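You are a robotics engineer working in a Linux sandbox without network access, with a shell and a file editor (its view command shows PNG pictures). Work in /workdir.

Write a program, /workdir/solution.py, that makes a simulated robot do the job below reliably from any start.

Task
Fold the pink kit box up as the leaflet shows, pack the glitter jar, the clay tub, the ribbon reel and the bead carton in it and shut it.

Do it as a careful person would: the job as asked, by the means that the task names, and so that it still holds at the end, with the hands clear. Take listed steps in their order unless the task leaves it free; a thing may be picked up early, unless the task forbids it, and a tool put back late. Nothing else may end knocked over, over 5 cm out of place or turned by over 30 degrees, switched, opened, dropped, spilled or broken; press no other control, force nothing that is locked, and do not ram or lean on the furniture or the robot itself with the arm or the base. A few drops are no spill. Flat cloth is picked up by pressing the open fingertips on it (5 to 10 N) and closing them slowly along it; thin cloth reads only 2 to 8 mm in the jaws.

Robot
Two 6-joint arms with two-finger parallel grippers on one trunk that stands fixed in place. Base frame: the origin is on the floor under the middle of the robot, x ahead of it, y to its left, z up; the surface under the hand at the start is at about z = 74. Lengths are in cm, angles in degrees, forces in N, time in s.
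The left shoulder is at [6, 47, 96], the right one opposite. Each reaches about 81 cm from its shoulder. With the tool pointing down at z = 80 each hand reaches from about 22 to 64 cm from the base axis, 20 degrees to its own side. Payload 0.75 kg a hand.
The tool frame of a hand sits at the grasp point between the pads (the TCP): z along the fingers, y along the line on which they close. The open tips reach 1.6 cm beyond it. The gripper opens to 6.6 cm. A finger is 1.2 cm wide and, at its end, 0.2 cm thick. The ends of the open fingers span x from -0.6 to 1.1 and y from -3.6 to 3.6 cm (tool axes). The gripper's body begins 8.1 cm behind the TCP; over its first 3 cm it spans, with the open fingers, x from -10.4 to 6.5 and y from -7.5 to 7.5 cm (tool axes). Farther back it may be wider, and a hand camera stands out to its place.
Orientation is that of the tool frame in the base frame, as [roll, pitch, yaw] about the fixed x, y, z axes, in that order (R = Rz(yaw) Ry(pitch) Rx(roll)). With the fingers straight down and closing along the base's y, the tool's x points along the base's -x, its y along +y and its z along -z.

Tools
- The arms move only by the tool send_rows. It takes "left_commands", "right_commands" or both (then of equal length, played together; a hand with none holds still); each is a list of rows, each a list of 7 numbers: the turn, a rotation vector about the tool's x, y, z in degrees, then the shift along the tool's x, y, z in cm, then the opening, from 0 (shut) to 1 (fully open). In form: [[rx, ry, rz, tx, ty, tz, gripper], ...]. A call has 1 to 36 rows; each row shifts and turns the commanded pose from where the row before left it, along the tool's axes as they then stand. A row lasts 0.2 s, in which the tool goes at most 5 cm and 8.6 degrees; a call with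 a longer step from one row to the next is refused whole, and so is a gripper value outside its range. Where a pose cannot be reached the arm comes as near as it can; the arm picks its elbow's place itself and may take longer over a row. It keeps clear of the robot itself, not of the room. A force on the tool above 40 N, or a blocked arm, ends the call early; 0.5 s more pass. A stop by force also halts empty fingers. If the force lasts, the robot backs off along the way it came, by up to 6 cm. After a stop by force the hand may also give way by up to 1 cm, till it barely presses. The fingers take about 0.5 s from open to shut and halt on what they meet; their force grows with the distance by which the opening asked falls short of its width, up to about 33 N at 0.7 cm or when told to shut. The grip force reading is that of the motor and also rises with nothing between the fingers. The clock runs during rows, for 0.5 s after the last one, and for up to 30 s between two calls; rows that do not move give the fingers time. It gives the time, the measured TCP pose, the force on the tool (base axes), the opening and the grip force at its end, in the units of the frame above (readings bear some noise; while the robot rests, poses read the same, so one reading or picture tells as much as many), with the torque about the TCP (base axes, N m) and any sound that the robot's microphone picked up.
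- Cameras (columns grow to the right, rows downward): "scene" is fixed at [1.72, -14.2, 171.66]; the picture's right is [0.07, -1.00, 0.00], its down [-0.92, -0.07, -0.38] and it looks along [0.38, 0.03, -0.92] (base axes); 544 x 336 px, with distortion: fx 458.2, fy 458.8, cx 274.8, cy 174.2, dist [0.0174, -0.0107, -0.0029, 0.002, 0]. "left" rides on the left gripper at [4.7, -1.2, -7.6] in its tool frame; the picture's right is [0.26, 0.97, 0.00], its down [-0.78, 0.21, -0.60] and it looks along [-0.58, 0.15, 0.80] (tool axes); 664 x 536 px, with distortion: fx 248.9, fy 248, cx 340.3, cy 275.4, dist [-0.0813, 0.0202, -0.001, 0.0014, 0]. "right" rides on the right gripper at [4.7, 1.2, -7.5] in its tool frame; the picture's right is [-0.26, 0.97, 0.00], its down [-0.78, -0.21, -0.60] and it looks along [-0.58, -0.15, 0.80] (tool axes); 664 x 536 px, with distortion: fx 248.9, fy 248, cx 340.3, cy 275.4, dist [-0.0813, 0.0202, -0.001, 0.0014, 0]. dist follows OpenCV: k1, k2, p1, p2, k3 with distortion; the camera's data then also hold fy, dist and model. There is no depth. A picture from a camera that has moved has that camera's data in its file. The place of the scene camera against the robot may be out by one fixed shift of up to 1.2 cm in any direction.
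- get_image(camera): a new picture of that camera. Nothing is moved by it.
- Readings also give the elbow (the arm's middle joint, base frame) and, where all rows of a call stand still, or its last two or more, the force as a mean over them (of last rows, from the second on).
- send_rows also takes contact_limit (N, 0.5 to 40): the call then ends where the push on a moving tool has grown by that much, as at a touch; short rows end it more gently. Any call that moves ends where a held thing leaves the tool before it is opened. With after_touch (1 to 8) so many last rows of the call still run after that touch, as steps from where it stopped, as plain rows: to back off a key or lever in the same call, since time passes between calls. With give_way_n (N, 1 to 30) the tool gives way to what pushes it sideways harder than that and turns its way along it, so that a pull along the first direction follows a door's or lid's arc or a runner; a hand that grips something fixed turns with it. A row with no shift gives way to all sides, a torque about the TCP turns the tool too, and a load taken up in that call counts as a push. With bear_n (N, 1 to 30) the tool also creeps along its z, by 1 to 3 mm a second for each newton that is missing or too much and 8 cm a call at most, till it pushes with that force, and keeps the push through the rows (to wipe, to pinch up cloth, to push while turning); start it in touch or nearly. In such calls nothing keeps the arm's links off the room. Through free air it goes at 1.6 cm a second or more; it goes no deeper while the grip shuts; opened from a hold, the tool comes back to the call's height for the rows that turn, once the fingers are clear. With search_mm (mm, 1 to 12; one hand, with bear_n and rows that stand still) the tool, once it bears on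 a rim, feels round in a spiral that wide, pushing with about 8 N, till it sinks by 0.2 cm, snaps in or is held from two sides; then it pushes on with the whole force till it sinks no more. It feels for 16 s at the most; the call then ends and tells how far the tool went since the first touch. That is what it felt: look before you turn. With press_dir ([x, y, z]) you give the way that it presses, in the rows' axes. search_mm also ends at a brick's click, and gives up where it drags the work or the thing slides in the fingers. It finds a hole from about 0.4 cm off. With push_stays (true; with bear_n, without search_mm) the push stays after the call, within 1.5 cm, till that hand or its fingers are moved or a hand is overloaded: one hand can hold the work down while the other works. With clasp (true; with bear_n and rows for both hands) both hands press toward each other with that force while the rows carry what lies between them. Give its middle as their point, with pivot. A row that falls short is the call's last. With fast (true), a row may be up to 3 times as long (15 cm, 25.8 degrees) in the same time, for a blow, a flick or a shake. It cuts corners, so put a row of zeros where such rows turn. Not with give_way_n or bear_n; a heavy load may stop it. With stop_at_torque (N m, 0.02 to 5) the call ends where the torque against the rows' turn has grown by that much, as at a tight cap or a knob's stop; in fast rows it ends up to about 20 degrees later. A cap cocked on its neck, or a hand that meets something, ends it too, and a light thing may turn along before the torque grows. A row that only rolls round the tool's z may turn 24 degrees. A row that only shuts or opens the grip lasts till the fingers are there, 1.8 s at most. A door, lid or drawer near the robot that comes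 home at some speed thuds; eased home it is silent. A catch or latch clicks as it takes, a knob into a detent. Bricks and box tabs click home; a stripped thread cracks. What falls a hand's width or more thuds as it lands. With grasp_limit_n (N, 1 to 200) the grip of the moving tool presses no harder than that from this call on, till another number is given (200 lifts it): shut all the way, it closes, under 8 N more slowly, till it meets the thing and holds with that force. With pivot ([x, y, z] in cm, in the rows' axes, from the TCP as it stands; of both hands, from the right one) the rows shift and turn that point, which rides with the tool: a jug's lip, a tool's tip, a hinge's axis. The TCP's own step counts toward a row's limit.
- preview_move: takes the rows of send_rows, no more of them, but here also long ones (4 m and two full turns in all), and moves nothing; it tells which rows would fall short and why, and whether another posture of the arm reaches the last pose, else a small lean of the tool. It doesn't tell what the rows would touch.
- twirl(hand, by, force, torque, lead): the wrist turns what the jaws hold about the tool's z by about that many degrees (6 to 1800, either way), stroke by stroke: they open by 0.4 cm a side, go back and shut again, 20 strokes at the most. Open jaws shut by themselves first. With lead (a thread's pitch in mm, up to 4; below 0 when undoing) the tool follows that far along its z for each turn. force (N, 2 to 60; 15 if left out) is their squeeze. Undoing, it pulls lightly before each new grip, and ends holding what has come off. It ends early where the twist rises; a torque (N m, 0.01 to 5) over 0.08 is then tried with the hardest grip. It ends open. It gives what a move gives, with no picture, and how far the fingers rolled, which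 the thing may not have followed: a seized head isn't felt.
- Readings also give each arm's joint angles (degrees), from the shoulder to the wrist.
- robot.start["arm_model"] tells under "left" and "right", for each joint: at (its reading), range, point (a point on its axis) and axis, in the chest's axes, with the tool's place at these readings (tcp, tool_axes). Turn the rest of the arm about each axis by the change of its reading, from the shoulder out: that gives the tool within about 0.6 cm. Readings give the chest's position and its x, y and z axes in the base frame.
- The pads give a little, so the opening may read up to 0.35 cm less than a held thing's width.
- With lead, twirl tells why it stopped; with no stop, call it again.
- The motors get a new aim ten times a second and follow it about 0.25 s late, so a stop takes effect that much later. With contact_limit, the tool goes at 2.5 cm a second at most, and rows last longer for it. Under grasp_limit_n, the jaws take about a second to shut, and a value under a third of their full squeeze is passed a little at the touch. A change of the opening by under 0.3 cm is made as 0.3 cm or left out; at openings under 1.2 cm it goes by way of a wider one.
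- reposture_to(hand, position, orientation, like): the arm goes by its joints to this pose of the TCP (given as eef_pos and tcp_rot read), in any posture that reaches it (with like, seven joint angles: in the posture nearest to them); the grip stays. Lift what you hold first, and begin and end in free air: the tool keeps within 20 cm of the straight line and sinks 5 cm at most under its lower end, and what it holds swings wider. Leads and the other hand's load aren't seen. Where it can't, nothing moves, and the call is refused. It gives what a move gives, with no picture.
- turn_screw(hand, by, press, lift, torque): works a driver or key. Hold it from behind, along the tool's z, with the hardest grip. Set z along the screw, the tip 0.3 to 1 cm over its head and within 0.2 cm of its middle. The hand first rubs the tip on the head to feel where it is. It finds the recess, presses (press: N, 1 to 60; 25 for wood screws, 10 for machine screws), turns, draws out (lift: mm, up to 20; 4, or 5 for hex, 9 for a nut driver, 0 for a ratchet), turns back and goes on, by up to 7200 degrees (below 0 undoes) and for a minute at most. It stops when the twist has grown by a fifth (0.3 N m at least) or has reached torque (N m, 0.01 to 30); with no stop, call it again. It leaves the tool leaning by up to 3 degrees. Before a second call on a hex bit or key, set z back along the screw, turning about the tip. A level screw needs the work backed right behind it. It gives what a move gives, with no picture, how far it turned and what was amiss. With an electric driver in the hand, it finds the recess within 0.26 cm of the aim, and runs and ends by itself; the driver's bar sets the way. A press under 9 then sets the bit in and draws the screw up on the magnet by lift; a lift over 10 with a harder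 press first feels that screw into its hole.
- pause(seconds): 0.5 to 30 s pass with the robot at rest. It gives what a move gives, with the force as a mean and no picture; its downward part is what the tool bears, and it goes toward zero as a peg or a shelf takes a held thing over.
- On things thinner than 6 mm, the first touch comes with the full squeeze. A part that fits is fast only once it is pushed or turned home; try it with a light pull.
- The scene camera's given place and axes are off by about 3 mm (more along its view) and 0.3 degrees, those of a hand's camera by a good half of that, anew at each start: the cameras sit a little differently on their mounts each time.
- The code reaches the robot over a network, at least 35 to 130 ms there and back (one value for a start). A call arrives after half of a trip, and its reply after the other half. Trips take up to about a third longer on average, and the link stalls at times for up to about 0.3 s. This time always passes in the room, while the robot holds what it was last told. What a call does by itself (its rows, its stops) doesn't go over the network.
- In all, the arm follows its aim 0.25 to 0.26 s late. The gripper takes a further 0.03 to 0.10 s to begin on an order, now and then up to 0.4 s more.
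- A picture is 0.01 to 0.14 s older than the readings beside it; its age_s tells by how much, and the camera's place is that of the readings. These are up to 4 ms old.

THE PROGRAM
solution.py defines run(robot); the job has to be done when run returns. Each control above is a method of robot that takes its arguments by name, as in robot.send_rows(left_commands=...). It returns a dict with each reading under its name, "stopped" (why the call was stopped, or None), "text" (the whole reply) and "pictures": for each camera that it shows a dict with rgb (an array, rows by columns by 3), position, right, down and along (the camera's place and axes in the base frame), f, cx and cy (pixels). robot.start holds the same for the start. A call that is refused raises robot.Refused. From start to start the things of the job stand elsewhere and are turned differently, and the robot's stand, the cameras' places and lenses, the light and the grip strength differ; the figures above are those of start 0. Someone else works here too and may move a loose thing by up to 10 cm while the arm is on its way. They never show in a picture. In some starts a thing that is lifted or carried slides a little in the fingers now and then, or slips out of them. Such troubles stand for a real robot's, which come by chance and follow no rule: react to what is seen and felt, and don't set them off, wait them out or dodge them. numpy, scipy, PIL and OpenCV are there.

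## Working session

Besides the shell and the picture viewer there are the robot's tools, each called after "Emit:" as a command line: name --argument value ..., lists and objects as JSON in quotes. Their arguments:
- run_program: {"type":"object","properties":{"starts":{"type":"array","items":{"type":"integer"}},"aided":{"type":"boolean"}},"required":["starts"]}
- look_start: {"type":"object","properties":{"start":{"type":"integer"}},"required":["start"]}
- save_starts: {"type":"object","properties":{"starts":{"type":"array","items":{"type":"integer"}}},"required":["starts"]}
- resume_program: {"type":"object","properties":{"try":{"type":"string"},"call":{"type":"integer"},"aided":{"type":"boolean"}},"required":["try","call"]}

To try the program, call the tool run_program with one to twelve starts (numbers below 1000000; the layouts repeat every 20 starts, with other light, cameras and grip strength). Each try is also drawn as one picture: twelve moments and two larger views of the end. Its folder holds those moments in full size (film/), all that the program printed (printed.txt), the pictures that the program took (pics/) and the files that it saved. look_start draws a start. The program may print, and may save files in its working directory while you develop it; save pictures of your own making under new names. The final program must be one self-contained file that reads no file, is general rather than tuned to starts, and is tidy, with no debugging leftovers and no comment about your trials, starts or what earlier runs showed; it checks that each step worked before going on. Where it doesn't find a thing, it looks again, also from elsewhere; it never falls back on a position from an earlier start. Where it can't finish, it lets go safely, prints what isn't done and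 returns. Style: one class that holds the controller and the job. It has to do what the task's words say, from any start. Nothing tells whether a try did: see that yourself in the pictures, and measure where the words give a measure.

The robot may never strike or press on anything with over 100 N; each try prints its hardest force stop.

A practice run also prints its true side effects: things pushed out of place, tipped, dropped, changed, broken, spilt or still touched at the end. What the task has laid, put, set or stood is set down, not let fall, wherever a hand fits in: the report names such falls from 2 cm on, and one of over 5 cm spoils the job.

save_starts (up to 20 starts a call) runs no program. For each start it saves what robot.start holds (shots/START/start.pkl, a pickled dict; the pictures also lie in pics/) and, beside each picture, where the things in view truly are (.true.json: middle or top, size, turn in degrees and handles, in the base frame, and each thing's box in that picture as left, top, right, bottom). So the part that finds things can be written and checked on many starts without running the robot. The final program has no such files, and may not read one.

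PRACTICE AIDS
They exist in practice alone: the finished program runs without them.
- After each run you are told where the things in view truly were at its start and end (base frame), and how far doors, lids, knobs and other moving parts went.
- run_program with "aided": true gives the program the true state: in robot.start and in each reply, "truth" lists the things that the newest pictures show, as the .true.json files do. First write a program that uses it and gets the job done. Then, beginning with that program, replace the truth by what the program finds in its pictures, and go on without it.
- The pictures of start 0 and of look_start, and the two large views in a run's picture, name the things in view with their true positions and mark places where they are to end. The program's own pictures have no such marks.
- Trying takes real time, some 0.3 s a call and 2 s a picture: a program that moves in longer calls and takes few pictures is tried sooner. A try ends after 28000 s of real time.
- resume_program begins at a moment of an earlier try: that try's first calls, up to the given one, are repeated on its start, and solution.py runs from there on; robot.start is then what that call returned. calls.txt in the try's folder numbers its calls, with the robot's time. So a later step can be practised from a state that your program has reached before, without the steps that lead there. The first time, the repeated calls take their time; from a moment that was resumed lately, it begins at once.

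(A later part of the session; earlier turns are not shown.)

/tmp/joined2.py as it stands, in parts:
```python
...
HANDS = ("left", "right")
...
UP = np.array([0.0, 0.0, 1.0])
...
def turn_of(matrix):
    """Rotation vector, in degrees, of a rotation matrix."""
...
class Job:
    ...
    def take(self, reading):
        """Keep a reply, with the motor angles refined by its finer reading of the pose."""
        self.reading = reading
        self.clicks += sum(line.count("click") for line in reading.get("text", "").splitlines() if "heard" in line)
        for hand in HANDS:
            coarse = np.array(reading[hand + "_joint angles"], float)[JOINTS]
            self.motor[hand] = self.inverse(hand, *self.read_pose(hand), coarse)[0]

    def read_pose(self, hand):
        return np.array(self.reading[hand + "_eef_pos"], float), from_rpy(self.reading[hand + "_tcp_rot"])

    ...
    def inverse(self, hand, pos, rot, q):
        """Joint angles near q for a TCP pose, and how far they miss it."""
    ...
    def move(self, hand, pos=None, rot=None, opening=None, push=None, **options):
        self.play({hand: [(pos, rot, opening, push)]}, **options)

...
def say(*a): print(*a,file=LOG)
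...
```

```bash
cd /workdir; cat new/c_see.py
```

```text
    # ---------------------------------------------------------------- the box as a chain of panels

    def hangs_on(self, panel, crease):
        return panel == crease or panel != "base" and self.hangs_on(CREASES[panel][0], crease)

    def frame(self, panel, angles=None):
        """Rotation and shift that take a panel from the flat blank to where it is."""
        if panel == "base":
            return self.axes, self.origin
        parent, point, out, _ = CREASES[panel]
        rot, shift = self.frame(parent, angles)
        angle = (angles or {}).get(panel, self.angle[panel])
        point, step = vec(*point, 0), turn(vec(out[1], -out[0], 0) * angle)
        return rot @ step, shift + rot @ (point - step @ point)

    def spot(self, panel, x, y, z=0.0, angles=None):
        rot, shift = self.frame(panel, angles)
        return rot @ vec(x, y, z) + shift

    def crease(self, panel, along=0.0):
        """A point of a panel's crease, the way the flat panel points, and the way it folds."""
        parent, point, out, _ = CREASES[panel]
        rot, shift = self.frame(parent)
        point = vec(*point, 0) + along * vec(abs(out[1]), abs(out[0]), 0)
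        return rot @ point + shift, rot @ vec(*out, 0), rot[:, 2]

    def card(self, panels=PANELS, angles=None, edges=False):
        """Points spread over some panels, or along their edges."""
        frames = [self.frame(panel, angles) for panel in panels]
        return np.vstack([(RIMS[panel][0][::3] if edges else FACES[panel]) @ rot.T + shift
                          for panel, (rot, shift) in zip(panels, frames)])

    def where(self):
        return vec(*self.origin[:2], turn_of(self.axes)[2])

    def put(self, place):
        """Take the box to stand at (x, y, yaw)."""
        self.origin, self.axes = vec(place[0], place[1], TABLE + HALF), turn([0, 0, place[2]])

    def depth(self, eye, ways):
        """How far along each ray the nearest card lies."""
        nearest = np.full(len(ways), np.inf)
        for number, panel in enumerate(PANELS, 1):
            rot, shift = self.frame(panel)
            start, way = (eye - shift) @ rot, ways @ rot
            reach = (np.sign(start[2]) * HALF - start[2]) / (way[:, 2] + 1e-12)
            hit = (reach > 0) & (reach < nearest) & (panel_at(start + reach[:, None] * way) == number)
            nearest[hit] = reach[hit]
        return nearest

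    # ---------------------------------------------------------------- pictures

    def camera_pose(self, view, offset=None, mount=None):
        """The true place and axes of a hand's camera when it took a picture."""
        hand = view["camera"]
        mount = self.mount[hand] if mount is None else mount
        pos, rot = self.forward(hand, view["joints"] + (self.offset[hand] if offset is None else offset))
        return pos + rot @ (view["seat"][0] + mount[:3]), rot @ turn(mount[3:]) @ view["seat"][1]

    def view_of(self, camera, picture):
        """A picture, white balanced, with its maps of pink card and its camera's pose."""
        rgb = cv2.GaussianBlur(picture["rgb"].astype(np.float32), (0, 0), 0.7) + 1
        if camera not in self.white:
            pixels = rgb[::4, ::4].reshape(-1, 3)
            pixels = pixels[(pixels[:, 1] > 70) & (pixels.max(1) < 245)]
            tints = pixels / pixels[:, 1:2]
            white = np.median(tints, 0)
            for _ in range(4):
                off = np.linalg.norm(tints - white, axis=1)
                white = np.median(tints[off <= np.quantile(off, 0.4)], 0)
            self.white[camera] = white.astype(np.float32)
        rgb = rgb / self.white[camera]
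        red, green, blue = rgb.transpose(2, 0, 1)
        pink = red - green - 0.8 * np.maximum(green - blue, 0) - np.maximum(blue - red, 0)
        light = rgb.mean(2)
        lit = light > 62
        view = dict(camera=camera, rgb=rgb, pink=pink, light=light,
                    vote=np.where(pink > tinge(light), 1.0, -1.0 * lit),
                    pos=np.array(picture["position"], float),
                    rot=nearest_rotation(np.c_[picture["right"], picture["down"], picture["along"]]),
                    focal=vec(picture["f"], picture.get("fy", picture["f"])), middle=vec(picture["cx"], picture["cy"]),
                    dist=np.array(picture.get("dist", np.zeros(5)), float))
        if camera in HANDS:
            pos, rot = self.read_pose(camera)
            view.update(joints=self.motor[camera], seat=((view["pos"] - pos) @ rot, rot.T @ view["rot"]))
            self.seat[camera] = view["seat"]
            view["pos"], view["rot"] = self.camera_pose(view)
        return view

    def snap(self, camera):
        return self.view_of(camera, self.robot.get_image(camera=camera)["pictures"][camera])

    # ---------------------------------------------------------------- finding and following the box

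    def search(self, views, reach, swing):
        """Shift and turn the box to where most of it falls on pink."""
        for step in (1.5, 0.5):
            points = self.card()[::2] - self.origin
            shifts, yaws = np.arange(-reach, reach + 0.01, step), np.arange(-swing, swing + 0.01, step * 3)
            shifts = np.array(list(product(shifts, shifts, [0])))
            scores = np.array([sum(sample(view["vote"], project(view, points @ turn(UP * yaw).T + self.origin + shifts[:, None]), 0)
                                   .sum(1) for view in views) for yaw in yaws])
            scores = scores - 0.2 * np.linalg.norm(shifts, axis=1) - 0.05 * abs(yaws)[:, None]
            k, i = np.unravel_index(scores.argmax(), scores.shape)
            self.put(self.where() + (*shifts[i, :2], yaws[k]))
            reach, swing = 1.5, 4.5

    def scan(self, views, panel, low, high):
        """Set a crease to the angle at which the box covers the most pink and its edges lie on seen ones."""
        angles, expected = np.arange(low, high + 0.1, 3.0), self.angle[panel]
        scores, own = -0.15 * abs(angles - expected), self.carries[list(CREASES).index(panel)]
        for view in views:
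            pixels = np.argwhere(view["vote"][::5, ::5] != 0)[:, ::-1] * 5
            ways, votes = rays(view, pixels), view["vote"][pixels[:, 1], pixels[:, 0]]
            near = np.linalg.norm(np.cross(unit(ways), self.crease(panel)[0] - view["pos"]), axis=1) < 27
            for k, self.angle[panel] in enumerate(angles):
                _, panels, _, miss = self.edges(view, 3)
                scores[k] += 0.5 * votes[near][np.isfinite(self.depth(view["pos"], ways[near]))].sum()
                scores[k] += np.nan_to_num(np.maximum(1.2 - abs(miss[own[panels]]) / 3, 0), nan=-0.3).sum()
        self.angle[panel] = angles[scores.argmax()]

    def edges(self, view, reach):
        """Edges of the card that a view should show: points, panels, normals per pixel, and the pixels by which they miss."""
        parts = []
        for number, panel in enumerate(PANELS):
            rot, shift = self.frame(panel)
            points, ways, cut = RIMS[panel]
            facing = np.sign((view["pos"] - shift) @ rot[:, 2])
            parts.append(((points + UP * facing * HALF) @ rot.T + shift, ways @ rot.T, np.cross(UP, ways) @ rot.T,
                          np.outer(cut, -2 * HALF * facing * rot[:, 2]), np.full(len(cut), number)))
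        points, ways, outward, thickness, panels = (np.concatenate(part) for part in zip(*parts))
        sight = points - view["pos"]
        pixel = np.linalg.norm(sight, axis=1, keepdims=True) / view["focal"][0]
        normal = unit(np.cross(ways, sight))
        normal *= np.sign((normal * outward).sum(1, keepdims=True))
        hidden = self.depth(view["pos"], sight - 0.1 * outward) < 1 - 0.5 / np.linalg.norm(sight, axis=1)
        inside, close, outside = (self.depth(view["pos"], sight + normal * pixel * k) for k in (-3, 0.8, 3.5))
        outside = np.minimum(close, outside)
        strip = (thickness * normal).sum(1) / pixel[:, 0] > 1.5
        keep = ~hidden & np.isfinite(inside) & (np.isinf(outside) | strip & (outside > 1))
        points, panels, normal, pixel, open_ = points[keep], panels[keep], normal[keep], pixel[keep], np.isinf(outside[keep])
        steps = np.arange(-reach - 5, reach + 5.01, 0.5)
        line = project(view, points[:, None] + (normal * pixel)[:, None] * steps[:, None])
        pink, light = sample(view["pink"], line), sample(view["light"], line)
        lit = np.fmax(light[:, 16:-4], light[:, 20:]) > 62
        fall = np.nan_to_num((pink[:, 8:-12] - pink[:, 12:-8]) / np.clip(light[:, 6:-14], 80, 130)) * lit
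        card = pink > tinge(light)
        fall *= card[:, 6:-14] & ~(card[:, 16:-4] & open_[:, None])
        best = np.clip((fall * (1 - 0.3 * abs(steps[10:-10]) / reach)).argmax(1), 1, fall.shape[1] - 2)
        before, peak, after = (fall[np.arange(len(best)), best + k] for k in (-1, 0, 1))
        miss = steps[10:-10][best] + 0.25 * (before - after) / np.minimum(before - 2 * peak + after, -1e-6)
        miss[(peak < 0.09) | (peak < before) | (peak < after)] = np.nan
        shown = lit[:, lit.shape[1] // 2] & (light[:, light.shape[1] // 2 - 6] > 45)
        keep = shown | np.isfinite(miss)
        return points[keep], panels[keep], (normal / pixel)[keep], miss[keep]

    def fit(self, views, shift, hinges, wobble=(0.12, 0.25), reaches=(10, 6, 4, 3), without=()):
        """Adjust the box's place, its creases and the cameras to the edges seen; the numbers say how loose each is.

        Gives the share of the expected edge points that match, their panels, and the covariance of all that was adjusted.
        """
        count = len(CREASES)
        loose = np.r_[shift, shift, 3 * shift, [hinges.get(panel, 0.01) for panel in CREASES],
                      np.tile(np.repeat(wobble, 3), len(views))]
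        moved = np.zeros(len(loose))
        for reach in reaches:
            rows, misses, owners = [], [], []
            for k, view in enumerate(views):
                points, panels, normals, miss = self.edges(view, reach)
                row = np.zeros((len(points), len(loose)))
                row[:, :2], row[:, 2] = normals[:, :2], np.radians(np.cross(points - self.origin, normals)[:, 2])
                for j, panel in enumerate(CREASES):
                    pivot, out, up = self.crease(panel)
                    row[:, 3 + j] = np.radians(np.cross(points - pivot, normals) @ np.cross(out, up)) * self.carries[j, panels]
                row[:, 3 + count + 6 * k:][:, :6] = -np.c_[normals, np.radians(np.cross(points - view["pos"], normals))]
                used = ~self.carries[[panel in without for panel in CREASES]].any(0)[panels]
                rows.append(row[used])
                misses.append(miss[used])
                owners.append(panels[used])
            rows, misses = np.vstack(rows), np.concatenate(misses)
            expected, found = len(misses), np.isfinite(misses)
            rows, misses, step = rows[found], misses[found], np.zeros(len(loose))
            for scale in (reach / 2, reach / 3, reach / 4, reach / 5):
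                weights = 1 / (1 + ((misses - rows @ step) / scale) ** 2) / (reach / 3) ** 2
                covariance = np.linalg.inv(rows.T * weights @ rows + np.diag(loose ** -2))
                step = covariance @ (rows.T @ (weights * misses) - moved / loose ** 2)
            moved += step
            self.put(self.where() + step[:3])
            for panel, change in zip(CREASES, step[3:]):
                self.angle[panel] += change
            for view, change in zip(views, step[3 + count:].reshape(-1, 6)):
                view["pos"], view["rot"] = view["pos"] + change[:3], turn(change[3:]) @ view["rot"]
        matches = np.concatenate(owners)[found][abs(misses - rows @ step) < 1.5]
        return len(matches) / max(expected, 1), matches, covariance

    # ---------------------------------------------------------------- calibration on the flat blank

    def sighting(self, view):
        """A hand camera's pose against the flat blank, with its weights; None if the picture does not tell."""
        place = self.where()
        self.search([view], 4.5, 9)
        share, matches, covariance = self.fit([view], 1e-3, {}, (3, 5), (16, 10, 6, 4, 3, 3))
        spread = 4 * covariance[-6:, -6:] + np.diag(np.repeat([0.05, 0.12], 3) ** 2)
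        view.update(against=((view["pos"] - self.origin) @ self.axes, self.axes.T @ view["rot"]),
                    weights=np.linalg.cholesky(np.linalg.inv(spread)).T)
        self.put(place)
        return view if share > 0.6 and len(matches) > 90 else None

    def adjust(self, views):
        """Find the joint offsets, the cameras' seats and the blank's place that agree with the sightings; gives their misfits."""
        def misfits(x):
            self.put(x[:3])
            rows = []
            for view in views:
                own = x[3:].reshape(2, 12)[HANDS.index(view["camera"])]
                pos, rot = self.camera_pose(view, own[:6], own[6:])
                rows.append(view["weights"] @ np.r_[self.origin + self.axes @ view["against"][0] - pos,
                                                    turn_of(self.axes @ view["against"][1] @ rot.T)])
            return np.array(rows)

        loose = np.tile(np.repeat([1.5, 1.5, 0.1, 0.15], 3), 2)
        first = np.r_[self.where(), *(np.r_[self.offset[hand], self.mount[hand]] for hand in HANDS)]
        best = least_squares(lambda x: np.r_[misfits(x).ravel(), x[3:] / loose], first, loss="soft_l1", f_scale=2.0).x
        for hand, own in zip(HANDS, best[3:].reshape(2, 12)):
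            self.offset[hand], self.mount[hand] = own[:6], own[6:]
            self.aim[hand] = self.pose(hand)
        return np.sqrt((misfits(best) ** 2).mean(1))

    def calibration_poses(self, hand):
        """Poses that show the blank to a hand's camera, with the joints as different as may be."""
        side, choices = (-1 if hand == "left" else 1), []
        for aside, ahead, roll in product((0, 20, 40), (-15, 0, 15), range(-120, 121, 40)):
            target = self.spot("base", 0, 2 if hand == "left" else -6)
            pose = self.eye(hand, target, 24 + aside / 8, (side * aside, ahead, 0), roll)
            q = self.posture(hand, *pose[:2])
            if q is not None and self.ease(hand, [pose], q) > 6 and self.room([pose]) > 4:
                choices.append((q, pose))
        chosen = [min(choices, key=lambda c: abs(c[0] - self.motor[hand]).max())]
        while len(chosen) < 7:
            chosen.append(max(choices, key=lambda c: min(np.linalg.norm((c[0] - q) * (1, 1, 1, 1, 1, 0.5)) for q, _ in chosen)))
        return [pose for _, pose in sorted(chosen, key=lambda c: c[0][5])]

    def calibrate(self):
        """Find the blank, learn from it where the hands truly are, and find what stands around it."""
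        views = {camera: self.view_of(camera, picture) for camera, picture in self.robot.start["pictures"].items()}
        self.put((38, -16, 0))
        self.search([views["right"], views["scene"]], 16.5, 58.5)
        self.find_leaflet([views["right"], views["scene"]])
        for _ in range(3):
            seen = []
            for hand in HANDS[::-1]:
                self.park(HANDS[hand == "left"])
                for pose in self.calibration_poses(hand):
                    self.travel(hand, *pose)
                    seen += filter(None, [self.sighting(self.snap(hand))])
            misfits = self.adjust(seen) if seen else []
            seen = [view for view, misfit in zip(seen, misfits) if misfit < 2.5]
            if all(sum(view["camera"] == hand for view in seen) >= 5 for hand in HANDS):
                break
            self.park("left")
            self.search([self.snap("right"), self.snap("scene")], 16.5, 58.5)
        else:
            raise Unfinished("the flat box could not be made out")
        self.adjust(seen)
        self.nearest = min(self.origin[0], max(self.origin[0] - 11, STAND[0] + 11))
        self.park("left")
        for view in seen + [views["right"], views["left"]]:
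            view["pos"], view["rot"] = self.camera_pose(view)
        self.find_leaflet(seen + [views["right"]])
        self.find_board(seen + [views["right"], views["left"]])
        self.find_goods()
        self.survey()

    # ---------------------------------------------------------------- what stands around the box

    def find_leaflet(self, views):
        """The leaflet's foot is the straight step from grey table to white paper beyond the box."""
        lines = np.array(list(product(self.origin[0] + np.arange(12, 36, 0.5), np.arange(-0.3, 0.31, 0.03))))
        along = np.arange(-14, 14.1, 1.0)
        points = np.stack(np.broadcast_arrays(lines[:, :1] + lines[:, 1:] * along, self.origin[1] + along, TABLE), -1)
        score = 0
        for view in views:
            light = np.where(view["vote"] < 0, view["light"], np.nan)
            near, far = (sample(light, project(view, points + (k, 0, 0))) for k in (-0.7, 0.7))
            score = score + np.nan_to_num(np.clip(far / near - 1, -0.1, 0.2) * (near > 75)).sum(1)
        x, slope = lines[np.argmax(score)]
        self.leaflet = vec(x, self.origin[1], TABLE), unit(unit([-1, slope, 0]) + 0.45 * UP)

    def find_board(self, views):
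        """The goods' board is the patch that most views show as wood."""
        xs, ys = np.meshgrid(np.arange(12, 62, 0.4), np.arange(-15, 42, 0.4))
        points, votes = np.stack([xs, ys, np.full_like(xs, BOARD)], -1), 0
        for view in views:
            hue, saturation, _ = cv2.cvtColor(view["rgb"], cv2.COLOR_RGB2HSV).transpose(2, 0, 1)
            wood = (abs(hue - 36) < 14) & (saturation > 0.2)
            votes = votes + sample((view["light"] > 62) * (1.0 * wood - (saturation < 0.15)), project(view, points), 0)
        patch = cv2.morphologyEx((votes > 0.4).astype(np.uint8), cv2.MORPH_OPEN, np.ones((3, 3), np.uint8))
        count, labels, stats, _ = cv2.connectedComponentsWithStats(patch)
        if count < 2:
            raise Unfinished("the board with the goods was not found")
        patch = points[labels == 1 + stats[1:, cv2.CC_STAT_AREA].argmax()]
        self.board = cv2.boxPoints(cv2.minAreaRect(patch[:, :2].astype(np.float32)))

    def level_at(self, point):
        """The height of what a thing stands on there."""
        if cv2.pointPolygonTest(self.board, tuple(map(float, point[:2])), False) > 0:
            return BOARD
        return TABLE + 2 * HALF * (panel_at((point - self.origin) @ self.axes) == 1)

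    def spot_good(self, view, name):
        """Where a view shows one of the goods: the middle of its foot and its yaw, or None."""
        length, width, height, own_hue, least, _ = GOODS[name]
        hue, saturation, value = cv2.cvtColor(view["rgb"], cv2.COLOR_RGB2HSV).transpose(2, 0, 1)
        mask = ((abs(hue - own_hue) < 18) & (saturation > least) & (value > 70)).astype(np.uint8)
        mask = cv2.morphologyEx(cv2.morphologyEx(mask, cv2.MORPH_OPEN, np.ones((2, 2), np.uint8)), cv2.MORPH_CLOSE, np.ones((5, 5), np.uint8))
        best = (1.0, None)
        for contour in cv2.findContours(mask, cv2.RETR_EXTERNAL, cv2.CHAIN_APPROX_NONE)[0]:
            pixels = cv2.convexHull(contour).reshape(-1, 2)
            level = self.level_at(on_level(view, pixels, BOARD + height).mean(0))
            points = on_level(view, pixels, level + height)
            # The far rim of the top bounds the patch, whether or not the thing's side has the same colour.
            away = unit((points.mean(0) - view["pos"]) * (1, 1, 0))
            slant = np.linalg.norm((points.mean(0) - view["pos"])[:2]) / (view["pos"][2] - level - height)
            middle, size, yaw = cv2.minAreaRect(points[:, :2].astype(np.float32))
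            yaw += 90 * (size[1] > size[0])
            reach = length / 2 if length == width else abs(away @ turn(UP * yaw)) @ (length / 2, width / 2, 0)
            foot = vec(*middle, level)
            foot += away * np.clip((points @ away).max() - reach - foot @ away, 0, slant * height / 2)
            misfit = max(length - max(size), width - min(size), max(size) - length - slant * height, min(size) - width - slant * height)
            on_table = foot[0] > STAND[0] - 4 and (foot - self.leaflet[0]) @ self.leaflet[1] > 0 and -45 < foot[1] < 50
            if on_table and misfit < best[0]:
                best = misfit, (foot, yaw)
        return best[1]

    def find_goods(self):
        """Look for the goods: in the box with the right hand's camera, then with the left's over the board and around."""
        board, view = vec(*self.board.mean(0), BOARD), self.snap("right")
        seen = {name: self.spot_good(view, name) for name in GOODS}
        found = {name: spot for name, spot in seen.items() if spot and np.linalg.norm(spot[0] - self.origin) < 11}
        for target, distance, lean in ((board, 28, 0), (self.origin, 30, 10), (board, 28, 25), (board + (0, 10, 0), 36, 0),
                                       ((board + self.origin) / 2 + (8, 0, 0), 36, 0), ((board + self.origin) / 2 - (8, 0, 0), 36, 0)):
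            if len(found) < len(GOODS):
                self.park("right")
                self.hover("left", target, distance, lean)
                view = self.snap("left")
                found.update({name: spot for name in GOODS.keys() - found.keys() if (spot := self.spot_good(view, name))})
        if len(found) < len(GOODS):
            raise Unfinished("not found: " + ", ".join(sorted(GOODS.keys() - found.keys())))
        self.goods = found
        self.obstacles = self.things_around([name for name in GOODS if abs(self.in_box(name)).max() > 8])

    def things_around(self, names):
        """Points on the rims of the board and of some goods."""
        points = [vec(*a + s * (b - a), BOARD) for a, b in zip(self.board, np.roll(self.board, 1, 0)) for s in np.arange(0, 1, 0.06)]
        for name in names:
            (foot, yaw), (length, width, height) = self.goods[name], GOODS[name][:3]
            for way in map(cs, range(0, 360, 15 if length != width else 30)):
                way = way if length == width else way / abs(way).max()
                points.append(foot + turn(UP * yaw) @ vec(*way * (length / 2, width / 2), height))
        return np.array(points)

    # ---------------------------------------------------------------- looking

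    def eye(self, hand, target, distance, lean=(0, 0, 0), roll=0):
        """The pose from which a hand's camera has a point in clear view."""
        rot = turn(lean) @ DOWN @ turn(UP * roll)
        return target - rot @ (self.seat[hand][0] + distance * GAZE), rot, SPAN

    def hover(self, hand, target, distance, lean=0):
        """Bring a hand's camera over a point, leaning toward its own side no more than it has to."""
        side, things = (-1 if hand == "left" else 1), np.vstack([self.obstacles, self.card(edges=True)]) + 2 * UP
        self.travel(hand, *self.best_path(hand, lambda o: [self.eye(hand, target, distance + o[0], (side * o[1], 8, 0))],
                                          product((0, 5, 10), range(lean, 50, 8)), things=things)[0])

    def park(self, hand):
        """Send a hand to its own side, from where it still sees the box."""
        side = -1 if hand == "left" else 1
        pos, rot = vec(29, self.origin[1] - side * 33, 99 + side * 4), turn([side * 25, 0, 0]) @ DOWN
        if np.linalg.norm(self.aim[hand][0] - pos) > 4 or np.linalg.norm(turn_of(self.aim[hand][1].T @ rot)) > 5:
            self.travel(hand, pos, rot, SPAN)

    def look(self, loose, guesses):
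        """Bring the box's place and creases up to date; gives the count of edge points seen on the first loose panel, or None.

        loose gives the ranges of the creases that may have changed much, guesses some other angles that they may have come to.
        """
        views, place, angles, best = [self.snap(hand) for hand in HANDS], self.where(), self.angle, (0, 0)
        hinges = {panel: 1.5 for panel in CREASES if abs(angles[panel]) > 3 and not (panel in LOCKED and self.hemmed())}
        hinges.update(dict.fromkeys(loose, 8))
        for reach in (0, 3, 12):
            for guess in ({}, *guesses):
                self.put(place)
                self.angle, fresh = {**angles, **guess}, [dict(view) for view in views]
                if reach:
                    self.search(fresh, reach, 4.5 * reach)
                self.fit(fresh, 1.5, {}, reaches=(14, 8), without=loose)
                for panel, (low, high) in loose.items():
                    self.scan(fresh, panel, low, high)
                share, matches, _ = self.fit(fresh, 1.0, hinges, reaches=(7, 5, 3, 3))
                best = max(best, (len(matches), share, self.where(), self.angle, matches), key=lambda entry: entry[0] * entry[1])
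            if best[0] > 100 and best[1] > 0.7:
                break
        good = best[0] > 60 and best[1] > 0.5
        self.put(best[2] if good else place)
        self.angle = best[3] if good else angles
        return sum(self.hangs_on(PANELS[k], next(iter(loose), "base")) for k in best[4]) if good else None

    def survey(self, loose=None, guesses=()):
        """Look at the box from above with the right hand, and from elsewhere if that does not tell."""
        with suppress(Unfinished):
            self.park("left")
        middle, counts = self.card().mean(0), []
        focus = (middle + 2 * self.crease(next(iter(loose)))[0]) / 3 if loose else self.origin
        for target, distance, lean in ((middle, 28, 0), (focus, 30, 0), (middle, 38, 16), (focus + (8, 0, 0), 38, 0), (focus - (8, 0, 0), 38, 0)):
            with suppress(Unfinished):
                self.hover("right", target, distance, lean)
            counts.append(self.look(loose or {}, guesses))
            if (counts[-1] or 0) >= 12:
                return
        if set(counts) == {None}:
            raise Unfinished("the box could not be made out")
```

```bash
cd /workdir; cat new/z_dev.py; cat lg seg st.py t22.py t23.py; ls
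```

```text
import pickle, os, copy, glob, time, traceback
np.set_printoptions(precision=2,suppress=True,linewidth=200)
LOG=open('log.txt','w',buffering=1)
def say(*a): print(*a,file=LOG)
NAMES={'left side':'side+','right side':'side-','left front ear':'front ear+','right front ear':'front ear-','left back ear':'back ear+','right back ear':'back ear-','front wall':'front','wall top':'top','inner wall':'inner','back wall':'back','lid':'lid','left lid wing':'wing+','right lid wing':'wing-','lid flap':'flap'}
SHORT={'side+':'S+','side-':'S-','front ear+':'F+','front ear-':'F-','back ear+':'B+','back ear-':'B-','front':'FW','top':'WT','inner':'IW','back':'BW','lid':'LID','wing+':'W+','wing-':'W-','flap':'FL'}
STIFF=[]; TRIES={}
class Proxy:
    def __init__(s,robot): s.r=robot; s.start=robot.start; s.Refused=robot.Refused; s.n=0; s.T={}; s.fresh=set(); s.job=None; s.shown={}; s.see(robot.start)
    def see(s,r):
        if 'truth' not in r: return
        s.fresh=set()
        for t in r['truth']:
            n=t['name'].replace('pink kit box ',''); n=NAMES.get(n,n); s.T[n]=t; s.fresh.add(n)
    def box(s):
        b=s.T.get('pink kit box'); return vec(*b['centre'][:2],(b['yaw']+360)%360-180) if b else np.zeros(3)
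    def changes(s):
        now={SHORT[n]:round(t['now']) for n,t in s.T.items() if 'now' in t}; now['box']=tuple(np.round(s.box(),1).tolist()); now['tilt']=s.T.get('pink kit box',{}).get('tilt',0)
        for n in GOODS:
            if n in s.T: now[n.split()[1]]=tuple(s.T[n]['centre'])+(s.T[n]['tilt'],)
        out=[f'{k}={v}'.replace(' ','') for k,v in now.items() if v!=s.shown.get(k,0 if k in SHORT.values() or k=='tilt' else None)]; s.shown=now; return ' '.join(out)
    def send_rows(s,**k):
        r=s.r.send_rows(**k); s.n+=1; s.see(r); s.last=[h for h in HANDS if h+'_commands' in k]; return r
    def pause(s,**k):
        r=s.r.pause(**k); s.n+=1; s.see(r); say(f'#{s.n} pause',s.changes()); return r
    def get_image(s,**k):
        r=s.r.get_image(**k); s.n+=1; s.see(r); return r
class Dev(Job):
    def __init__(s,robot):
        s.states={}; s.looks=[]; super().__init__(robot)
    fine=()
    def play(s,paths,**k):
        f=sys._getframe(1)
        while f.f_code.co_name in('move','shift','play','work_through','learn'): f=f.f_back
        m=max(len(p) for p in paths.values())
        if f.f_code.co_name in s.fine and m>1:
            for i in range(m): s.play({h:p[i:i+1] for h,p in paths.items() if i<len(p)},**k)
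            return
        n=s.robot.n
        try: super().play(paths,**k)
        except Unfinished as e: say('!!',e); raise
        finally:
          L=s.reading; f=sys._getframe(1)
          while f.f_code.co_name in('move','shift','play','work_through','learn'): f=f.f_back
          extra=[l for l in L['text'].split('\n') if 'heard' in l]
          for h in [h for h in HANDS if h in paths or s.push[h].any() and f.f_code.co_name in s.fine] if s.robot.n>n else []:
            p,R=s.pose(h); a=s.aim[h]
            if not L['stopped']: J=s.forward(h,s.motor[h],True)[2]; STIFF.append((h,s.inverse(h,*s.command[h],s.motor[h])[0]-s.motor[h],np.degrees(J[:3]).T@L[h+'_contact_force']/100+J[3:].T@L[h+'_ft_torque'],s.push[h],s.motor[h],s.robot.n))
            say(f'#{s.robot.n} {f.f_code.co_name}',h[0],np.round(p,1),'e',p-a[0],np.round(turn_of(R@a[1].T),1),'F',np.round(L[h+'_contact_force']).astype(int),'w',L[h+'_width'],L[h+'_finger_force'],*extra,'|',s.robot.changes())
    def snap(s,c):
        r=s.robot.get_image(camera=c); p=r['pictures'][c]; s.pics.append((s.robot.n,c,{k:v for k,v in p.items() if k!='rgb'},{k:v for k,v in s.reading.items() if k not in('pictures','truth')})); return s.view_of(c,p)
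    pics=[]
    def state(s): return copy.deepcopy({k:v for k,v in s.__dict__.items() if k not in('robot','reading','states','looks','fine')})
    def fit(s,*a,**k):
        r=super().fit(*a,**k); s.match=max(s.match,(len(r[1]),r[0]),key=lambda e:e[0]*e[1]) if k.get('reaches')==(7,5,3,3) else s.match; return r
    match=(0,0)
    def look(s,loose,guesses):
        st=s.state(); s.pics=[]; s.match=(0,0); t=time.process_time(); ok=super().look(loose,guesses); P=s.robot; s.looks.append((P.n,st,(loose,guesses),s.pics,copy.deepcopy(P.T),set(P.fresh))); s.pics=[]
        tr=lambda n:(f"/{P.T[n]['now']:.0f}"+'?'*(n not in P.fresh)) if n in P.T else ''
        say(f'#{P.n} LOOK','' if ok is not None else 'BAD','%d %.2f'%s.match,np.round(s.where(),1),'err',np.round(s.where()-P.box(),1),*[f'{SHORT[n]}={a:.0f}{tr(n)}' for n,a in s.angle.items() if n in(loose or {}) or n in P.T and abs(a-P.T[n]['now'])>4],*([f'n={ok}'] if ok is not None and ok<12 else []),'t=%.0f'%s.reading['clock'],'cpu %.0f'%(time.process_time()-t))
        return ok
    def survey(s,*a,**k):
        super().survey(*a,**k); s.keep()
    def keep(s): s.states[s.robot.n]=s.state(),{k:v for k,v in s.robot.__dict__.items() if k in('n','T','shown')},mark(s.reading)
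    def place_for(s,plan,usual):
        t=time.process_time(); p=super().place_for(plan,usual)
        t=time.process_time()-t
        if p is not None or t>5 or s.slack<.5:
            here=s.where(); s.put(here if p is None else p); s.why=[]
            try: plan()
            except Unfinished: pass
            say('PLACE',plan.__qualname__.split('.')[1],p,'clear %.1f'%s.clearance(),*s.why,'%.0fs'%t); s.put(here); s.why=None
        return p
    why=None
    def choose(s,h,make,options,others=(),things=None):
        if s.why is None: return super().choose(h,make,options,others,things)
        try: o=super().choose(h,make,options,others,things)
        except Unfinished: s.why.append(h[0]+':none'); raise
        st=make(o); H=[hull(*x[:3]) for x in st]; P=np.vstack(H)
        T=dict(ease=s.ease(h,st,s.posture(h,*st[0][:2]))/3,stand=np.maximum(P[:,0]-STAND[0],P[:,2]-STAND[1]).min()-1.2,leaf=((P-s.leaflet[0])@s.leaflet[1]).min(),goods=min(gap(s.obstacles if things is None else things,*x[:3]) for x in st)-.3,all=s.room(st,others,things)+.01)
        k=min(T,key=T.get); s.why.append(f'{h[0]}:{o} {k} {T[k]:.1f}'.replace(', ',',')); return o
    def repeat(s,task,done,act,loose,tries,guesses=()):
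        return super().repeat(task,done,act,loose,min(tries,TRIES.get(task,99)),guesses)
    def let_go(s,h):
        if h=='left': say('TROUBLE',repr(sys.exc_info()[1]))
        super().let_go(h)
    def adjust(s,v):
        m=super().adjust(v); say('CAL',len(v),np.round(m,1)); return m
    def calibrate(s):
        super().calibrate(); P=s.robot
        say('CAL',s.offset,'leaflet',s.leaflet[0],'board',s.board.mean(0),P.T.get('kit goods board',{}).get('centre'),*[np.round(f[:2]-P.T[n]['centre'][:2],1) for n,(f,y) in s.goods.items() if n in P.T])
import sys
def mark(r): return np.r_[r['clock']/10,r['left_eef_pos'],r['right_eef_pos']]
def exp(c):
    for n,f in c.steps()[1:]: f()
    for h in HANDS: c.park(h)
def run(robot):
    P=Proxy(robot)
    FROM=robot.start['clock']>1
    if FROM:
        m=mark(robot.start); A=[(np.abs(x[2]-m).sum(),f,n,x) for f in sorted(glob.glob('/workdir/runs/*/states.pkl'))[-40:] for n,x in pickle.load(open(f,'rb')).items() if len(x)>2]
        d,f,n,(st,ps,_)=min(A,key=lambda a:a[0]); say('FROM',f.split('/')[-2],n,round(d,2))
        c=Dev.__new__(Dev); c.__dict__.update(st); P.__dict__.update(ps); c.clicks=0; c.robot=P; c.states={}; c.looks=[]; c.reading=robot.start
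        if 'left_width' in robot.start: c.take(robot.start)
    else: c=Dev(P)
    try:
        if not FROM: c.calibrate()
        exp(c); say('DONE')
    except Unfinished as e: say('UNFINISHED',e)
    except Exception: say('CRASH',traceback.format_exc())
    finally: pickle.dump(c.states,open('states.pkl','wb')); pickle.dump(c.looks,open('looks.pkl','wb')); pickle.dump(STIFF,open('stiff.pkl','wb'))
#!/bin/bash
# lg RUN [pattern]: short summary
cd /workdir/runs; for r in $1; do for d in $r*; do echo "== $d"; if [ -n "$2" ]; then grep -E "$2" $d/log.txt | cut -c1-${W:-170}; else python3 /workdir/brief.py $d/log.txt; fi; done; done
#!/bin/bash
# seg RUN from to: log lines
awk -F'[# ]' -v a=$2 -v b=$3 '/^#/{n=$2} n>=a && n<=b' /workdir/runs/$1/log.txt | grep -v -E ' (travel|approach|clamp|leave_hold) . .*\| $' | sed -E 's/ +/ /g; s/\[ /[/g; s/ (reel|tub|carton|jar)=[^ ]*/'"${G:+&}"'/g' | cut -c1-${W:-175}
# offline: load a saved state into a Dev with a kinematic robot
import pickle,sys,os,copy,time,numpy as np
from scipy.spatial.transform import Rotation as Rot
import glob
src=''.join(open(f).read() for f in sorted(glob.glob('/workdir/new/[a-ez]_*.py')))
os.makedirs('/tmp/dry/s',exist_ok=True); os.chdir('/tmp/dry/s'); open('/tmp/joined2.py','w').write(src); exec(compile(src,'/tmp/joined2.py','exec'))
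def say(*a):
    if VERB or not str(a[0]).startswith('#'): print(*a)
VERB=False
class R:
    Refused=Exception
    def __init__(s,J):
        s.J=J; s.r=dict(stopped=None,text='',clock=0); s.q=dict(J.motor); s.start=s.r
        for h in HANDS: s.put(h,*J.forward(h,J.motor[h]),J.grip[h]); s.r[h+'_contact_force']=np.zeros(3); s.r[h+'_ft_torque']=np.zeros(3); s.r[h+'_finger_force']=0
    def put(s,h,p,M,w):
        s.q[h]=s.J.inverse(h,p,M,s.q[h])[0]; s.r[h+'_eef_pos']=p; s.r[h+'_tcp_rot']=Rot.from_matrix(M).as_euler('xyz',degrees=True); s.r[h+'_width']=w; s.r[h+'_joint angles']=np.insert(s.q[h],2,0)
    def send_rows(s,**k):
        s.r=dict(s.r)
        for h in HANDS:
            if h+'_commands' not in k: continue
            p=np.array(s.r[h+'_eef_pos'],float); M=from_rpy(s.r[h+'_tcp_rot']); n=len(k[h+'_commands'])
            for row in k[h+'_commands']:
                p=p+M@np.array(row[3:6]); M=M@turn(row[:3]); s.put(h,p,M,row[6]*6.6)
        s.r['clock']+=n*.2+.5
        return s.r
    def pause(s,seconds): return s.r
Dev.look=lambda s,*a,**k:99
Dev.clamp=lambda s,h,*a:s.move(h,opening=0)
def state(run,n):
    S=pickle.load(open(f'/workdir/runs/{run}/states.pkl','rb'))[n][0]
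    c=Dev.__new__(Dev); c.__dict__.update(S); c.clicks=0; c.states={}; c.looks=[]; r=R(c); c.robot=Proxy(r); c.reading=r.r
    for h in HANDS: c.lag[h]=c.lag[h]*0; c.halt(h)
    return c
import pickle,numpy as np,sys
np.set_printoptions(precision=2,suppress=True,linewidth=200)
for run,h in (('054_start8','left'),('054_start12','right'),('054_start12','left'),('054_start14','left'),('054_start14','right')):
    S=pickle.load(open(f'runs/{run}/states.pkl','rb')); ks=sorted(S)
    print(run,h)
    for k in ks[::6]: print(k,S[k][0]['lag'][h][0],S[k][0]['lag'][h][1])
from st import *
for a in sys.argv[1:]:
    run,h=a.split(':')
    S=pickle.load(open(f'/workdir/runs/{run}/stiff.pkl','rb')); n0=min(pickle.load(open(f'/workdir/runs/{run}/states.pkl','rb'))); c=state(run,n0)
    F=[(n,dq,tau,c.forward(h,q,True)[2]) for hh,dq,tau,push,q,n in S if hh==h]
    dq=np.array([f[1] for f in F]); tau=np.array([f[2] for f in F])
    d,t=np.diff(dq,axis=0),np.diff(tau,axis=0); k=(t*t).sum(0)/(d*t).sum(0); print(a,'K',k,'res',np.median(abs(d-t/k),0),'tau sd',tau.std(0))
    X=np.array([f[3]@(f[1]-f[2]/k) for f in F]); N=np.array([f[0] for f in F])
    if len(sys.argv)<4:
      for lo in range(0,N.max(),60):
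        m=(N>=lo)&(N<lo+60)
        if m.any(): print(' ',lo,m.sum(),X[m].mean(0),X[m].std(0)[:3])
__pycache__
brief.py
dry.py
dry2.py
e.py
e1.py
e2.py
e_keep.py
ex.py
ex_old.py
ex_v1.py
fallback_051.py
geo.py
kin.py
lf
lg
lib0.py
mk
mont.py
new
off.py
pics
rl.py
runs
seg
sh
shots
solution.py
src
st.py
start0
t1.py
t10.py
t11.py
t12.py
t13.py
t14.py
t15.py
t16.py
t17.py
t18.py
t19.py
t2.py
t20.py
t21.py
t22.py
t23.py
t3.py
t4.py
t5.py
t6.py
t7.py
t8.py
t9.py
tr.py
v
vt.py
```

```bash
cd /workdir; ./lg 054_start12 'LOOK|!!|TROUBLE' | cut -c1-150; grep -l -E "reposture|preview_move" *.py src/* 2>/dev/null; head -5 runs/054_start12/calls.txt | cut -c1-300
```

```text
== 054_start12
#40 LOOK  491 0.89 [ 32.4 -11.7 -29.9] err [ 0.2 -0.   0.1] t=83 cpu 0
TROUBLE Unfinished('the finger did not find the slit')
#58 LOOK  476 0.90 [ 31.9 -11.3 -30.2] err [0.2 0.  0.8] S+=0/0 W+=0/0 t=106 cpu 1
#68 LOOK  492 0.91 [ 35.2 -12.7 -25.3] err [ 0.2 -0.   0.7] t=124 cpu 0
#83 LOOK  488 0.91 [ 34.1 -12.  -26.4] err [ 0.2 -0.1  0.6] S+=19/18 W+=0/0 t=150 cpu 1
#93 LOOK  522 0.93 [ 34.  -11.8 -27.9] err [ 0.2 -0.   0.1] S+=38/38 W+=-0/0 t=174 cpu 1
#103 LOOK  495 0.92 [ 33.3 -11.4 -27.8] err [0.2 0.  0.2] S+=61/62 W+=0/0 t=198 cpu 1
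#113 LOOK  585 0.89 [ 34.9 -13.5  -0.6] err [ 0.2 -0.1  0.4] t=216 cpu 0
#123 LOOK  558 0.83 [ 34.6 -13.5  -0.9] err [0.2 0.  0.1] S+=79/79 B+=-6/-1 W+=0/0 t=242 cpu 1
#133 LOOK  571 0.86 [ 34.2 -13.5  -1. ] err [0.2 0.  0. ] S+=85/84 W+=1/0 t=268 cpu 1
#143 LOOK  589 0.89 [ 39.4 -13.8 -12.3] err [0.2 0.  0.7] t=284 cpu 0
#163 LOOK  584 0.88 [ 40.  -14.  -12.5] err [ 0.3 -0.1  0.5] S-=20/21 W-=0/0? t=322 cpu 1
#173 LOOK  571 0.87 [ 40.6 -14.  -12.5] err [ 0.3 -0.1  0.5] S-=36/37 W-=1/1? t=348 cpu 1
#183 LOOK  568 0.76 [ 41.9 -13.8 -13.6] err [ 0.7 -0.1 -0.6] S-=61/61 W-=-2/1? t=374 cpu 1
#193 LOOK  632 0.78 [ 42.1 -13.5 -12.9] err [ 0.2 -0.   0.1] S-=81/82 B-=-7/-0 W-=1/1? t=401 cpu 1
#203 LOOK  653 0.81 [ 42.7 -13.4 -12.8] err [0.3 0.1 0.2] S-=85/85 W-=1/1? t=429 cpu 1
#222 LOOK  619 0.79 [ 42.6 -13.3 -12.1] err [ 0.3  0.  -0.1] B-=88/87 t=473 cpu 2
#241 LOOK  628 0.79 [ 42.5 -12.9 -11.3] err [0.3 0.1 0.7] B+=88/88 t=516 cpu 1
#251 LOOK  653 0.85 [ 36.5 -15.8  -6. ] err [ 0.2  0.1 -0. ] t=534 cpu 0
#270 LOOK  587 0.82 [ 35.4 -15.9  -9.1] err [ 0.3  0.  -0.1] F+=90/89 t=578 cpu 2
#292 LOOK  648 0.84 [ 35.4 -15.7  -8.2] err [0.3 0.  0.8] F-=88/88 t=634 cpu 2
#303 LOOK  615 0.84 [ 37.4 -19.5  -0.6] err [ 0.3 -0.   0.4] t=670 cpu 0
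#326 LOOK  608 0.86 [ 38.  -19.4  -0.2] err [0.2 0.1 0.8] FW=25/24? t=713 cpu 1
#341 LOOK  568 0.85 [ 38.  -19.3  -0.3] err [0.2 0.3 0.7] FW=49/47? t=741 cpu 1
#352 LOOK  520 0.73 [33.8 -9.1 -5.9] err [ 0.2 -0.4  0.1] t=762 cpu 0
!! a move ended early: stopped in row 1 (left hand): the held thing left the tool; the commanded pose is now the measured one
!! a move ended early: stopped in row 3 (left hand): the held thing left the tool; the commanded pose is now the measured one
#388 LOOK  579 0.87 [33.7 -8.8 -5.3] err [0.3 0.1 0.7] FW=89/89 WT=66/80 IW=63/99 t=822 cpu 12
#391 LOOK  570 0.85 [33.7 -8.8 -5.3] err [0.3 0.1 0.7] B+=88/87 B-=87/86 WT=88/80 IW=92/99 t=836 cpu 1
#422 LOOK  464 0.81 [33.9 -8.9 -4.9] err [0.3 0.  0.1] WT=88/80 IW=92/99? BW=34/32 LID=14/17 t=894 cpu 1
#436 LOOK  431 0.78 [ 36.1  -6.9 -17.6] err [0.2 0.1 0.4] WT=88/80 IW=92/98? t=916 cpu 0
#458 LOOK  427 0.76 [ 36.1  -7.2 -17.6] err [0.2 0.1 0.4] WT=88/81 IW=92/98? BW=30/29 FL=-3/-3 W+=89/88 t=958 cpu 2
#472 LOOK  427 0.79 [35.7 -6.6 22.7] err [ 0.3 -0.1  0.7] WT=88/80 IW=92/98? t=984 cpu 0
#494 LOOK  435 0.80 [35.8 -6.7 22.6] err [0.2 0.  0.6] WT=88/81 IW=92/98? BW=29/29 FL=-4/-3 W-=89/88 t=1026 cpu 2
#515 LOOK  436 0.80 [36.  -7.2 22.4] err [ 0.2 -0.   0.4] WT=88/81 IW=92/98? BW=29/29 FL=58/59 t=1064 cpu 2
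#542 LOOK  428 0.78 [36.  -7.2 22.3] err [ 0.2 -0.   0.3] WT=88/81 IW=92/98? t=1111 cpu 0
#566 LOOK  431 0.81 [36.  -7.2 22.3] err [ 0.2 -0.   0.3] WT=88/81 IW=92/98? t=1149 cpu 0
!! a move ended early: stopped in row 4 (left hand): the force on the tool changed by as much as was asked; the commanded pose now lies on the row's l
#590 LOOK  425 0.77 [36.  -7.2 22.3] err [ 0.2 -0.   0.3] WT=88/81 IW=92/98? t=1184 cpu 0
#612 LOOK  407 0.75 [36.  -7.2 22.3] err [ 0.2 -0.   0.3] WT=88/81 IW=92/98? t=1217 cpu 0
#627 LOOK  511 0.83 [33.8 -6.6  7.5] err [0.2 0.1 0.5] WT=88/81 IW=92/98? t=1238 cpu 0
#660 LOOK  307 0.73 [34.1 -6.7 13. ] err [ 0.2 -0.  -0. ] WT=88/81 IW=92/98 BW=33/52? LID=81/57 FL=99/5 t=1300 cpu 7
!! a move ended early: stopped in row 3 (right hand): the force on the tool passed its limit at 46 N (the readings are from after the stop); the comma
TROUBLE Unfinished('a move ended early: stopped in row 3 (right hand): the force on the tool passed its limit at 46 N (the readings are from after the
#682 LOOK  365 0.75 [33.4 -5.6 11.7] err [0.3 0.  0.7] WT=88/81 IW=92/98? BW=51/53 LID=59/57 FL=99/5 t=1340 cpu 7
!! a move ended early: stopped in row 10 (right hand): the force on the tool passed its limit at 40 N (the readings are from after the stop); the comm
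TROUBLE Unfinished('a move ended early: stopped in row 10 (right hand): the force on the tool passed its limit at 40 N (the readings are from after th
#703 LOOK  422 0.81 [32.8 -4.  11.4] err [0.3 0.1 0.4] WT=88/81 IW=92/98? BW=51/53 LID=59/57 FL=99/5 t=1379 cpu 6
!! a move ended early: stopped in row 10 (right hand): the force on the tool passed its limit at 48 N (the readings are from after the stop); the comm
TROUBLE Unfinished('a move ended early: stopped in row 10 (right hand): the force on the tool passed its limit at 48 N (the readings are from after th
#724 LOOK  403 0.80 [32.3 -2.3 10.1] err [ 0.2 -0.   0.1] WT=88/81 IW=92/98? BW=51/53 LID=59/57 FL=99/5 t=1417 cpu 6
#739 LOOK  357 0.76 [33.6 -6.6  6.2] err [ 0.2 -0.1  0.2] WT=88/81 IW=92/98? FL=99/5 t=1445 cpu 0
!! a move ended early: stopped in row 10 (right hand): the force on the tool passed its limit at 54 N (the readings are from after the stop); the comm
TROUBLE Unfinished('a move ended early: stopped in row 10 (right hand): the force on the tool passed its limit at 54 N (the readings are from after th
#760 LOOK  383 0.80 [33.3 -4.6  5.9] err [ 0.3  0.  -0.1] WT=88/81 IW=92/98? BW=52/53 LID=58/57 FL=99/5 t=1477 cpu 6
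1 3.6 s send_rows
2 10.1 s send_rows
3 10.2 s get_image
4 13.1 s send_rows
5 13.2 s get_image
```

```bash
cd /workdir; cp e.py e_front.py; cat > e.py <<'EOF'

def exp(c):
    R=c.robot.r
    def show(tag,h):
        p,r=c.read_pose(h); P,Q=c.command[h]
        say(tag,h,'cmd-read',P-p,turn_of(Q@r.T),'dq',c.inverse(h,P,Q,c.motor[h])[0]-c.motor[h],'read',p)
    def rpy(M):
        from scipy.spatial.transform import Rotation as Rot
        return [float(x) for x in Rot.from_matrix(M).as_euler('xyz',degrees=True)]
    c.move('right',c.aim['right'][0]+2*UP); c.move('left',c.aim['left'][0]+2*UP)
    for h in HANDS:
        show('before',h)
        r=R.preview_move(**{h+'_commands':[[0,0,0,0,0,0,1]]}); say({k:v for k,v in r.items() if k not in('pictures','truth')}); say(c.command[h][0],rpy(c.command[h][1]))
        r=R.preview_move(**{h+'_commands':[[0,0,0,-90,0,0,1]]}); say(r['text'])
        t=c.reading['clock']
        r=R.reposture_to(hand=h,position=[float(x) for x in c.command[h][0]],orientation=rpy(c.command[h][1]),like=c.reading[h+'_joint angles']); say(r['text'][:400],r['clock']-t); c.take(r)
        show('after',h)
        c.move(h); show('hold',h)
        c.move(h,c.aim[h][0]-2*UP); c.move(h,c.aim[h][0]+2*UP); show('again',h)
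EOF
./mk e.py && echo ok
```

```text
ok
```

Emit:
resume_program --try "054_start12" --call 494 --aided true

```text
start 12: the program ran to its end; ended at 1037 s after 14 calls; force stops 0; side effects: none; picture: runs/055_start12/film.png
truly, at the start (base frame, cm): pink kit box middle [32.2, -11.7, 74.1], turned 150.0 degrees; glitter jar middle [39.4, 19.9, 76.5], turned -97.0 degrees; pink kit box inside top [32.1, -11.9, 74.3], turned 150.0 degrees; clay tub middle [38.5, 11.9, 76.4], turned -97.0 degrees; ribbon reel middle [29.5, 21.0, 75.9], turned -97.0 degrees; bead carton middle [28.6, 13.1, 76.0], turned -97.0 degrees; pink kit box front wall middle [37.2, -3.1, 74.1], turned to -0.0 degrees (shut 90.0, open 0.0); pink kit box left side middle [41.7, -17.2, 74.1], turned to 0.0 degrees (shut 90.0, open 0.0); pink kit box wall top middle [38.5, -0.9, 74.1], turned to -0.0 degrees (shut 90.0, open 0.0); pink kit box right side middle [22.8, -6.2, 74.1], turned to 0.0 degrees (shut 90.0, open 0.0); pink kit box back wall middle [27.2, -20.3, 74.1], turned to -0.0 degrees (shut 90.0, open 0.0); pink kit box inner wall middle [39.8, 1.3, 74.1], turned to 0.0 degrees (shut 90.0, open 0.0); pink kit box left front ear middle [46.8, -8.4, 74.1], turned to -0.0 degrees (shut 90.0, open 0.0); pink kit box right front ear middle [27.9, 2.6, 74.1], turned to -0.0 degrees (shut 90.0, open 0.0); pink kit box left back ear middle [36.7, -25.7, 74.1], turned to 0.0 degrees (shut 90.0, open 0.0); pink kit box right back ear middle [17.8, -14.7, 74.1], turned to 0.0 degrees (shut 90.0, open 0.0)
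truly, at the end (base frame, cm): pink kit box middle [35.6, -6.7, 74.1], turned -158.0 degrees; glitter jar middle [39.4, 19.9, 76.5], turned -97.0 degrees; pink kit box inside top [35.6, -6.8, 74.3], turned -158.0 degrees; clay tub middle [38.5, 11.9, 76.4], turned -97.0 degrees; ribbon reel middle [29.5, 21.0, 75.9], turned -97.0 degrees; bead carton middle [28.6, 13.1, 76.0], turned -97.0 degrees; pink kit box left lid wing middle [49.3, -18.4, 82.5], turned to 88.2 degrees (shut 90.0, open 0.0); pink kit box lid middle [42.1, -22.4, 81.1], turned to 12.4 degrees (shut 90.0, open 0.0); pink kit box lid flap middle [44.6, -28.6, 86.9], turned to -2.8 degrees (shut 90.0, open 0.0); pink kit box right lid wing middle [34.1, -24.7, 82.5], turned to 87.6 degrees (shut 90.0, open 0.0); pink kit box left back ear middle [44.1, -11.2, 76.4], turned to 87.3 degrees (shut 90.0, open 0.0); pink kit box right back ear middle [32.8, -15.9, 76.4], turned to 86.5 degrees (shut 90.0, open 0.0); pink kit box back wall middle [39.3, -15.6, 75.2], turned to 29.0 degrees (shut 90.0, open 0.0); pink kit box left side middle [43.6, -3.3, 76.4], turned to 89.2 degrees (shut 90.0, open 0.0); pink kit box wall top middle [32.8, 0.1, 78.7], turned to 80.7 degrees (shut 90.0, open 0.0); kit goods board middle [34.0, 16.5, 74.4], turned -97.0 degrees
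truly, parts that move: pink kit box front wall turns from 90 (shut) to 0 (open) degrees: -0 at the start, -3.1 to 91.9 on the way, 89.4 at the end; pink kit box left side turns from 90 (shut) to 0 (open) degrees: 0 at the start, 0 to 142.1 on the way, 89.2 at the end; pink kit box wall top turns from 90 (shut) to 0 (open) degrees: -0 at the start, -0.1 to 97.3 on the way, 80.7 at the end; pink kit box right side turns from 90 (shut) to 0 (open) degrees: 0 at the start, 0 to 143.7 on the way, 89.3 at the end; pink kit box back wall turns from 90 (shut) to 0 (open) degrees: -0 at the start, -1.3 to 32.4 on the way, 29 at the end; pink kit box inner wall turns from 90 (shut) to 0 (open) degrees: 0 at the start, 0 to 109.2 on the way, 98.3 at the end; pink kit box left front ear turns from 90 (shut) to 0 (open) degrees: -0 at the start, -16.8 to 150.3 on the way, 89.6 at the end; pink kit box right front ear turns from 90 (shut) to 0 (open) degrees: -0 at the start, -21.3 to 148.2 on the way, 89.6 at the end
```

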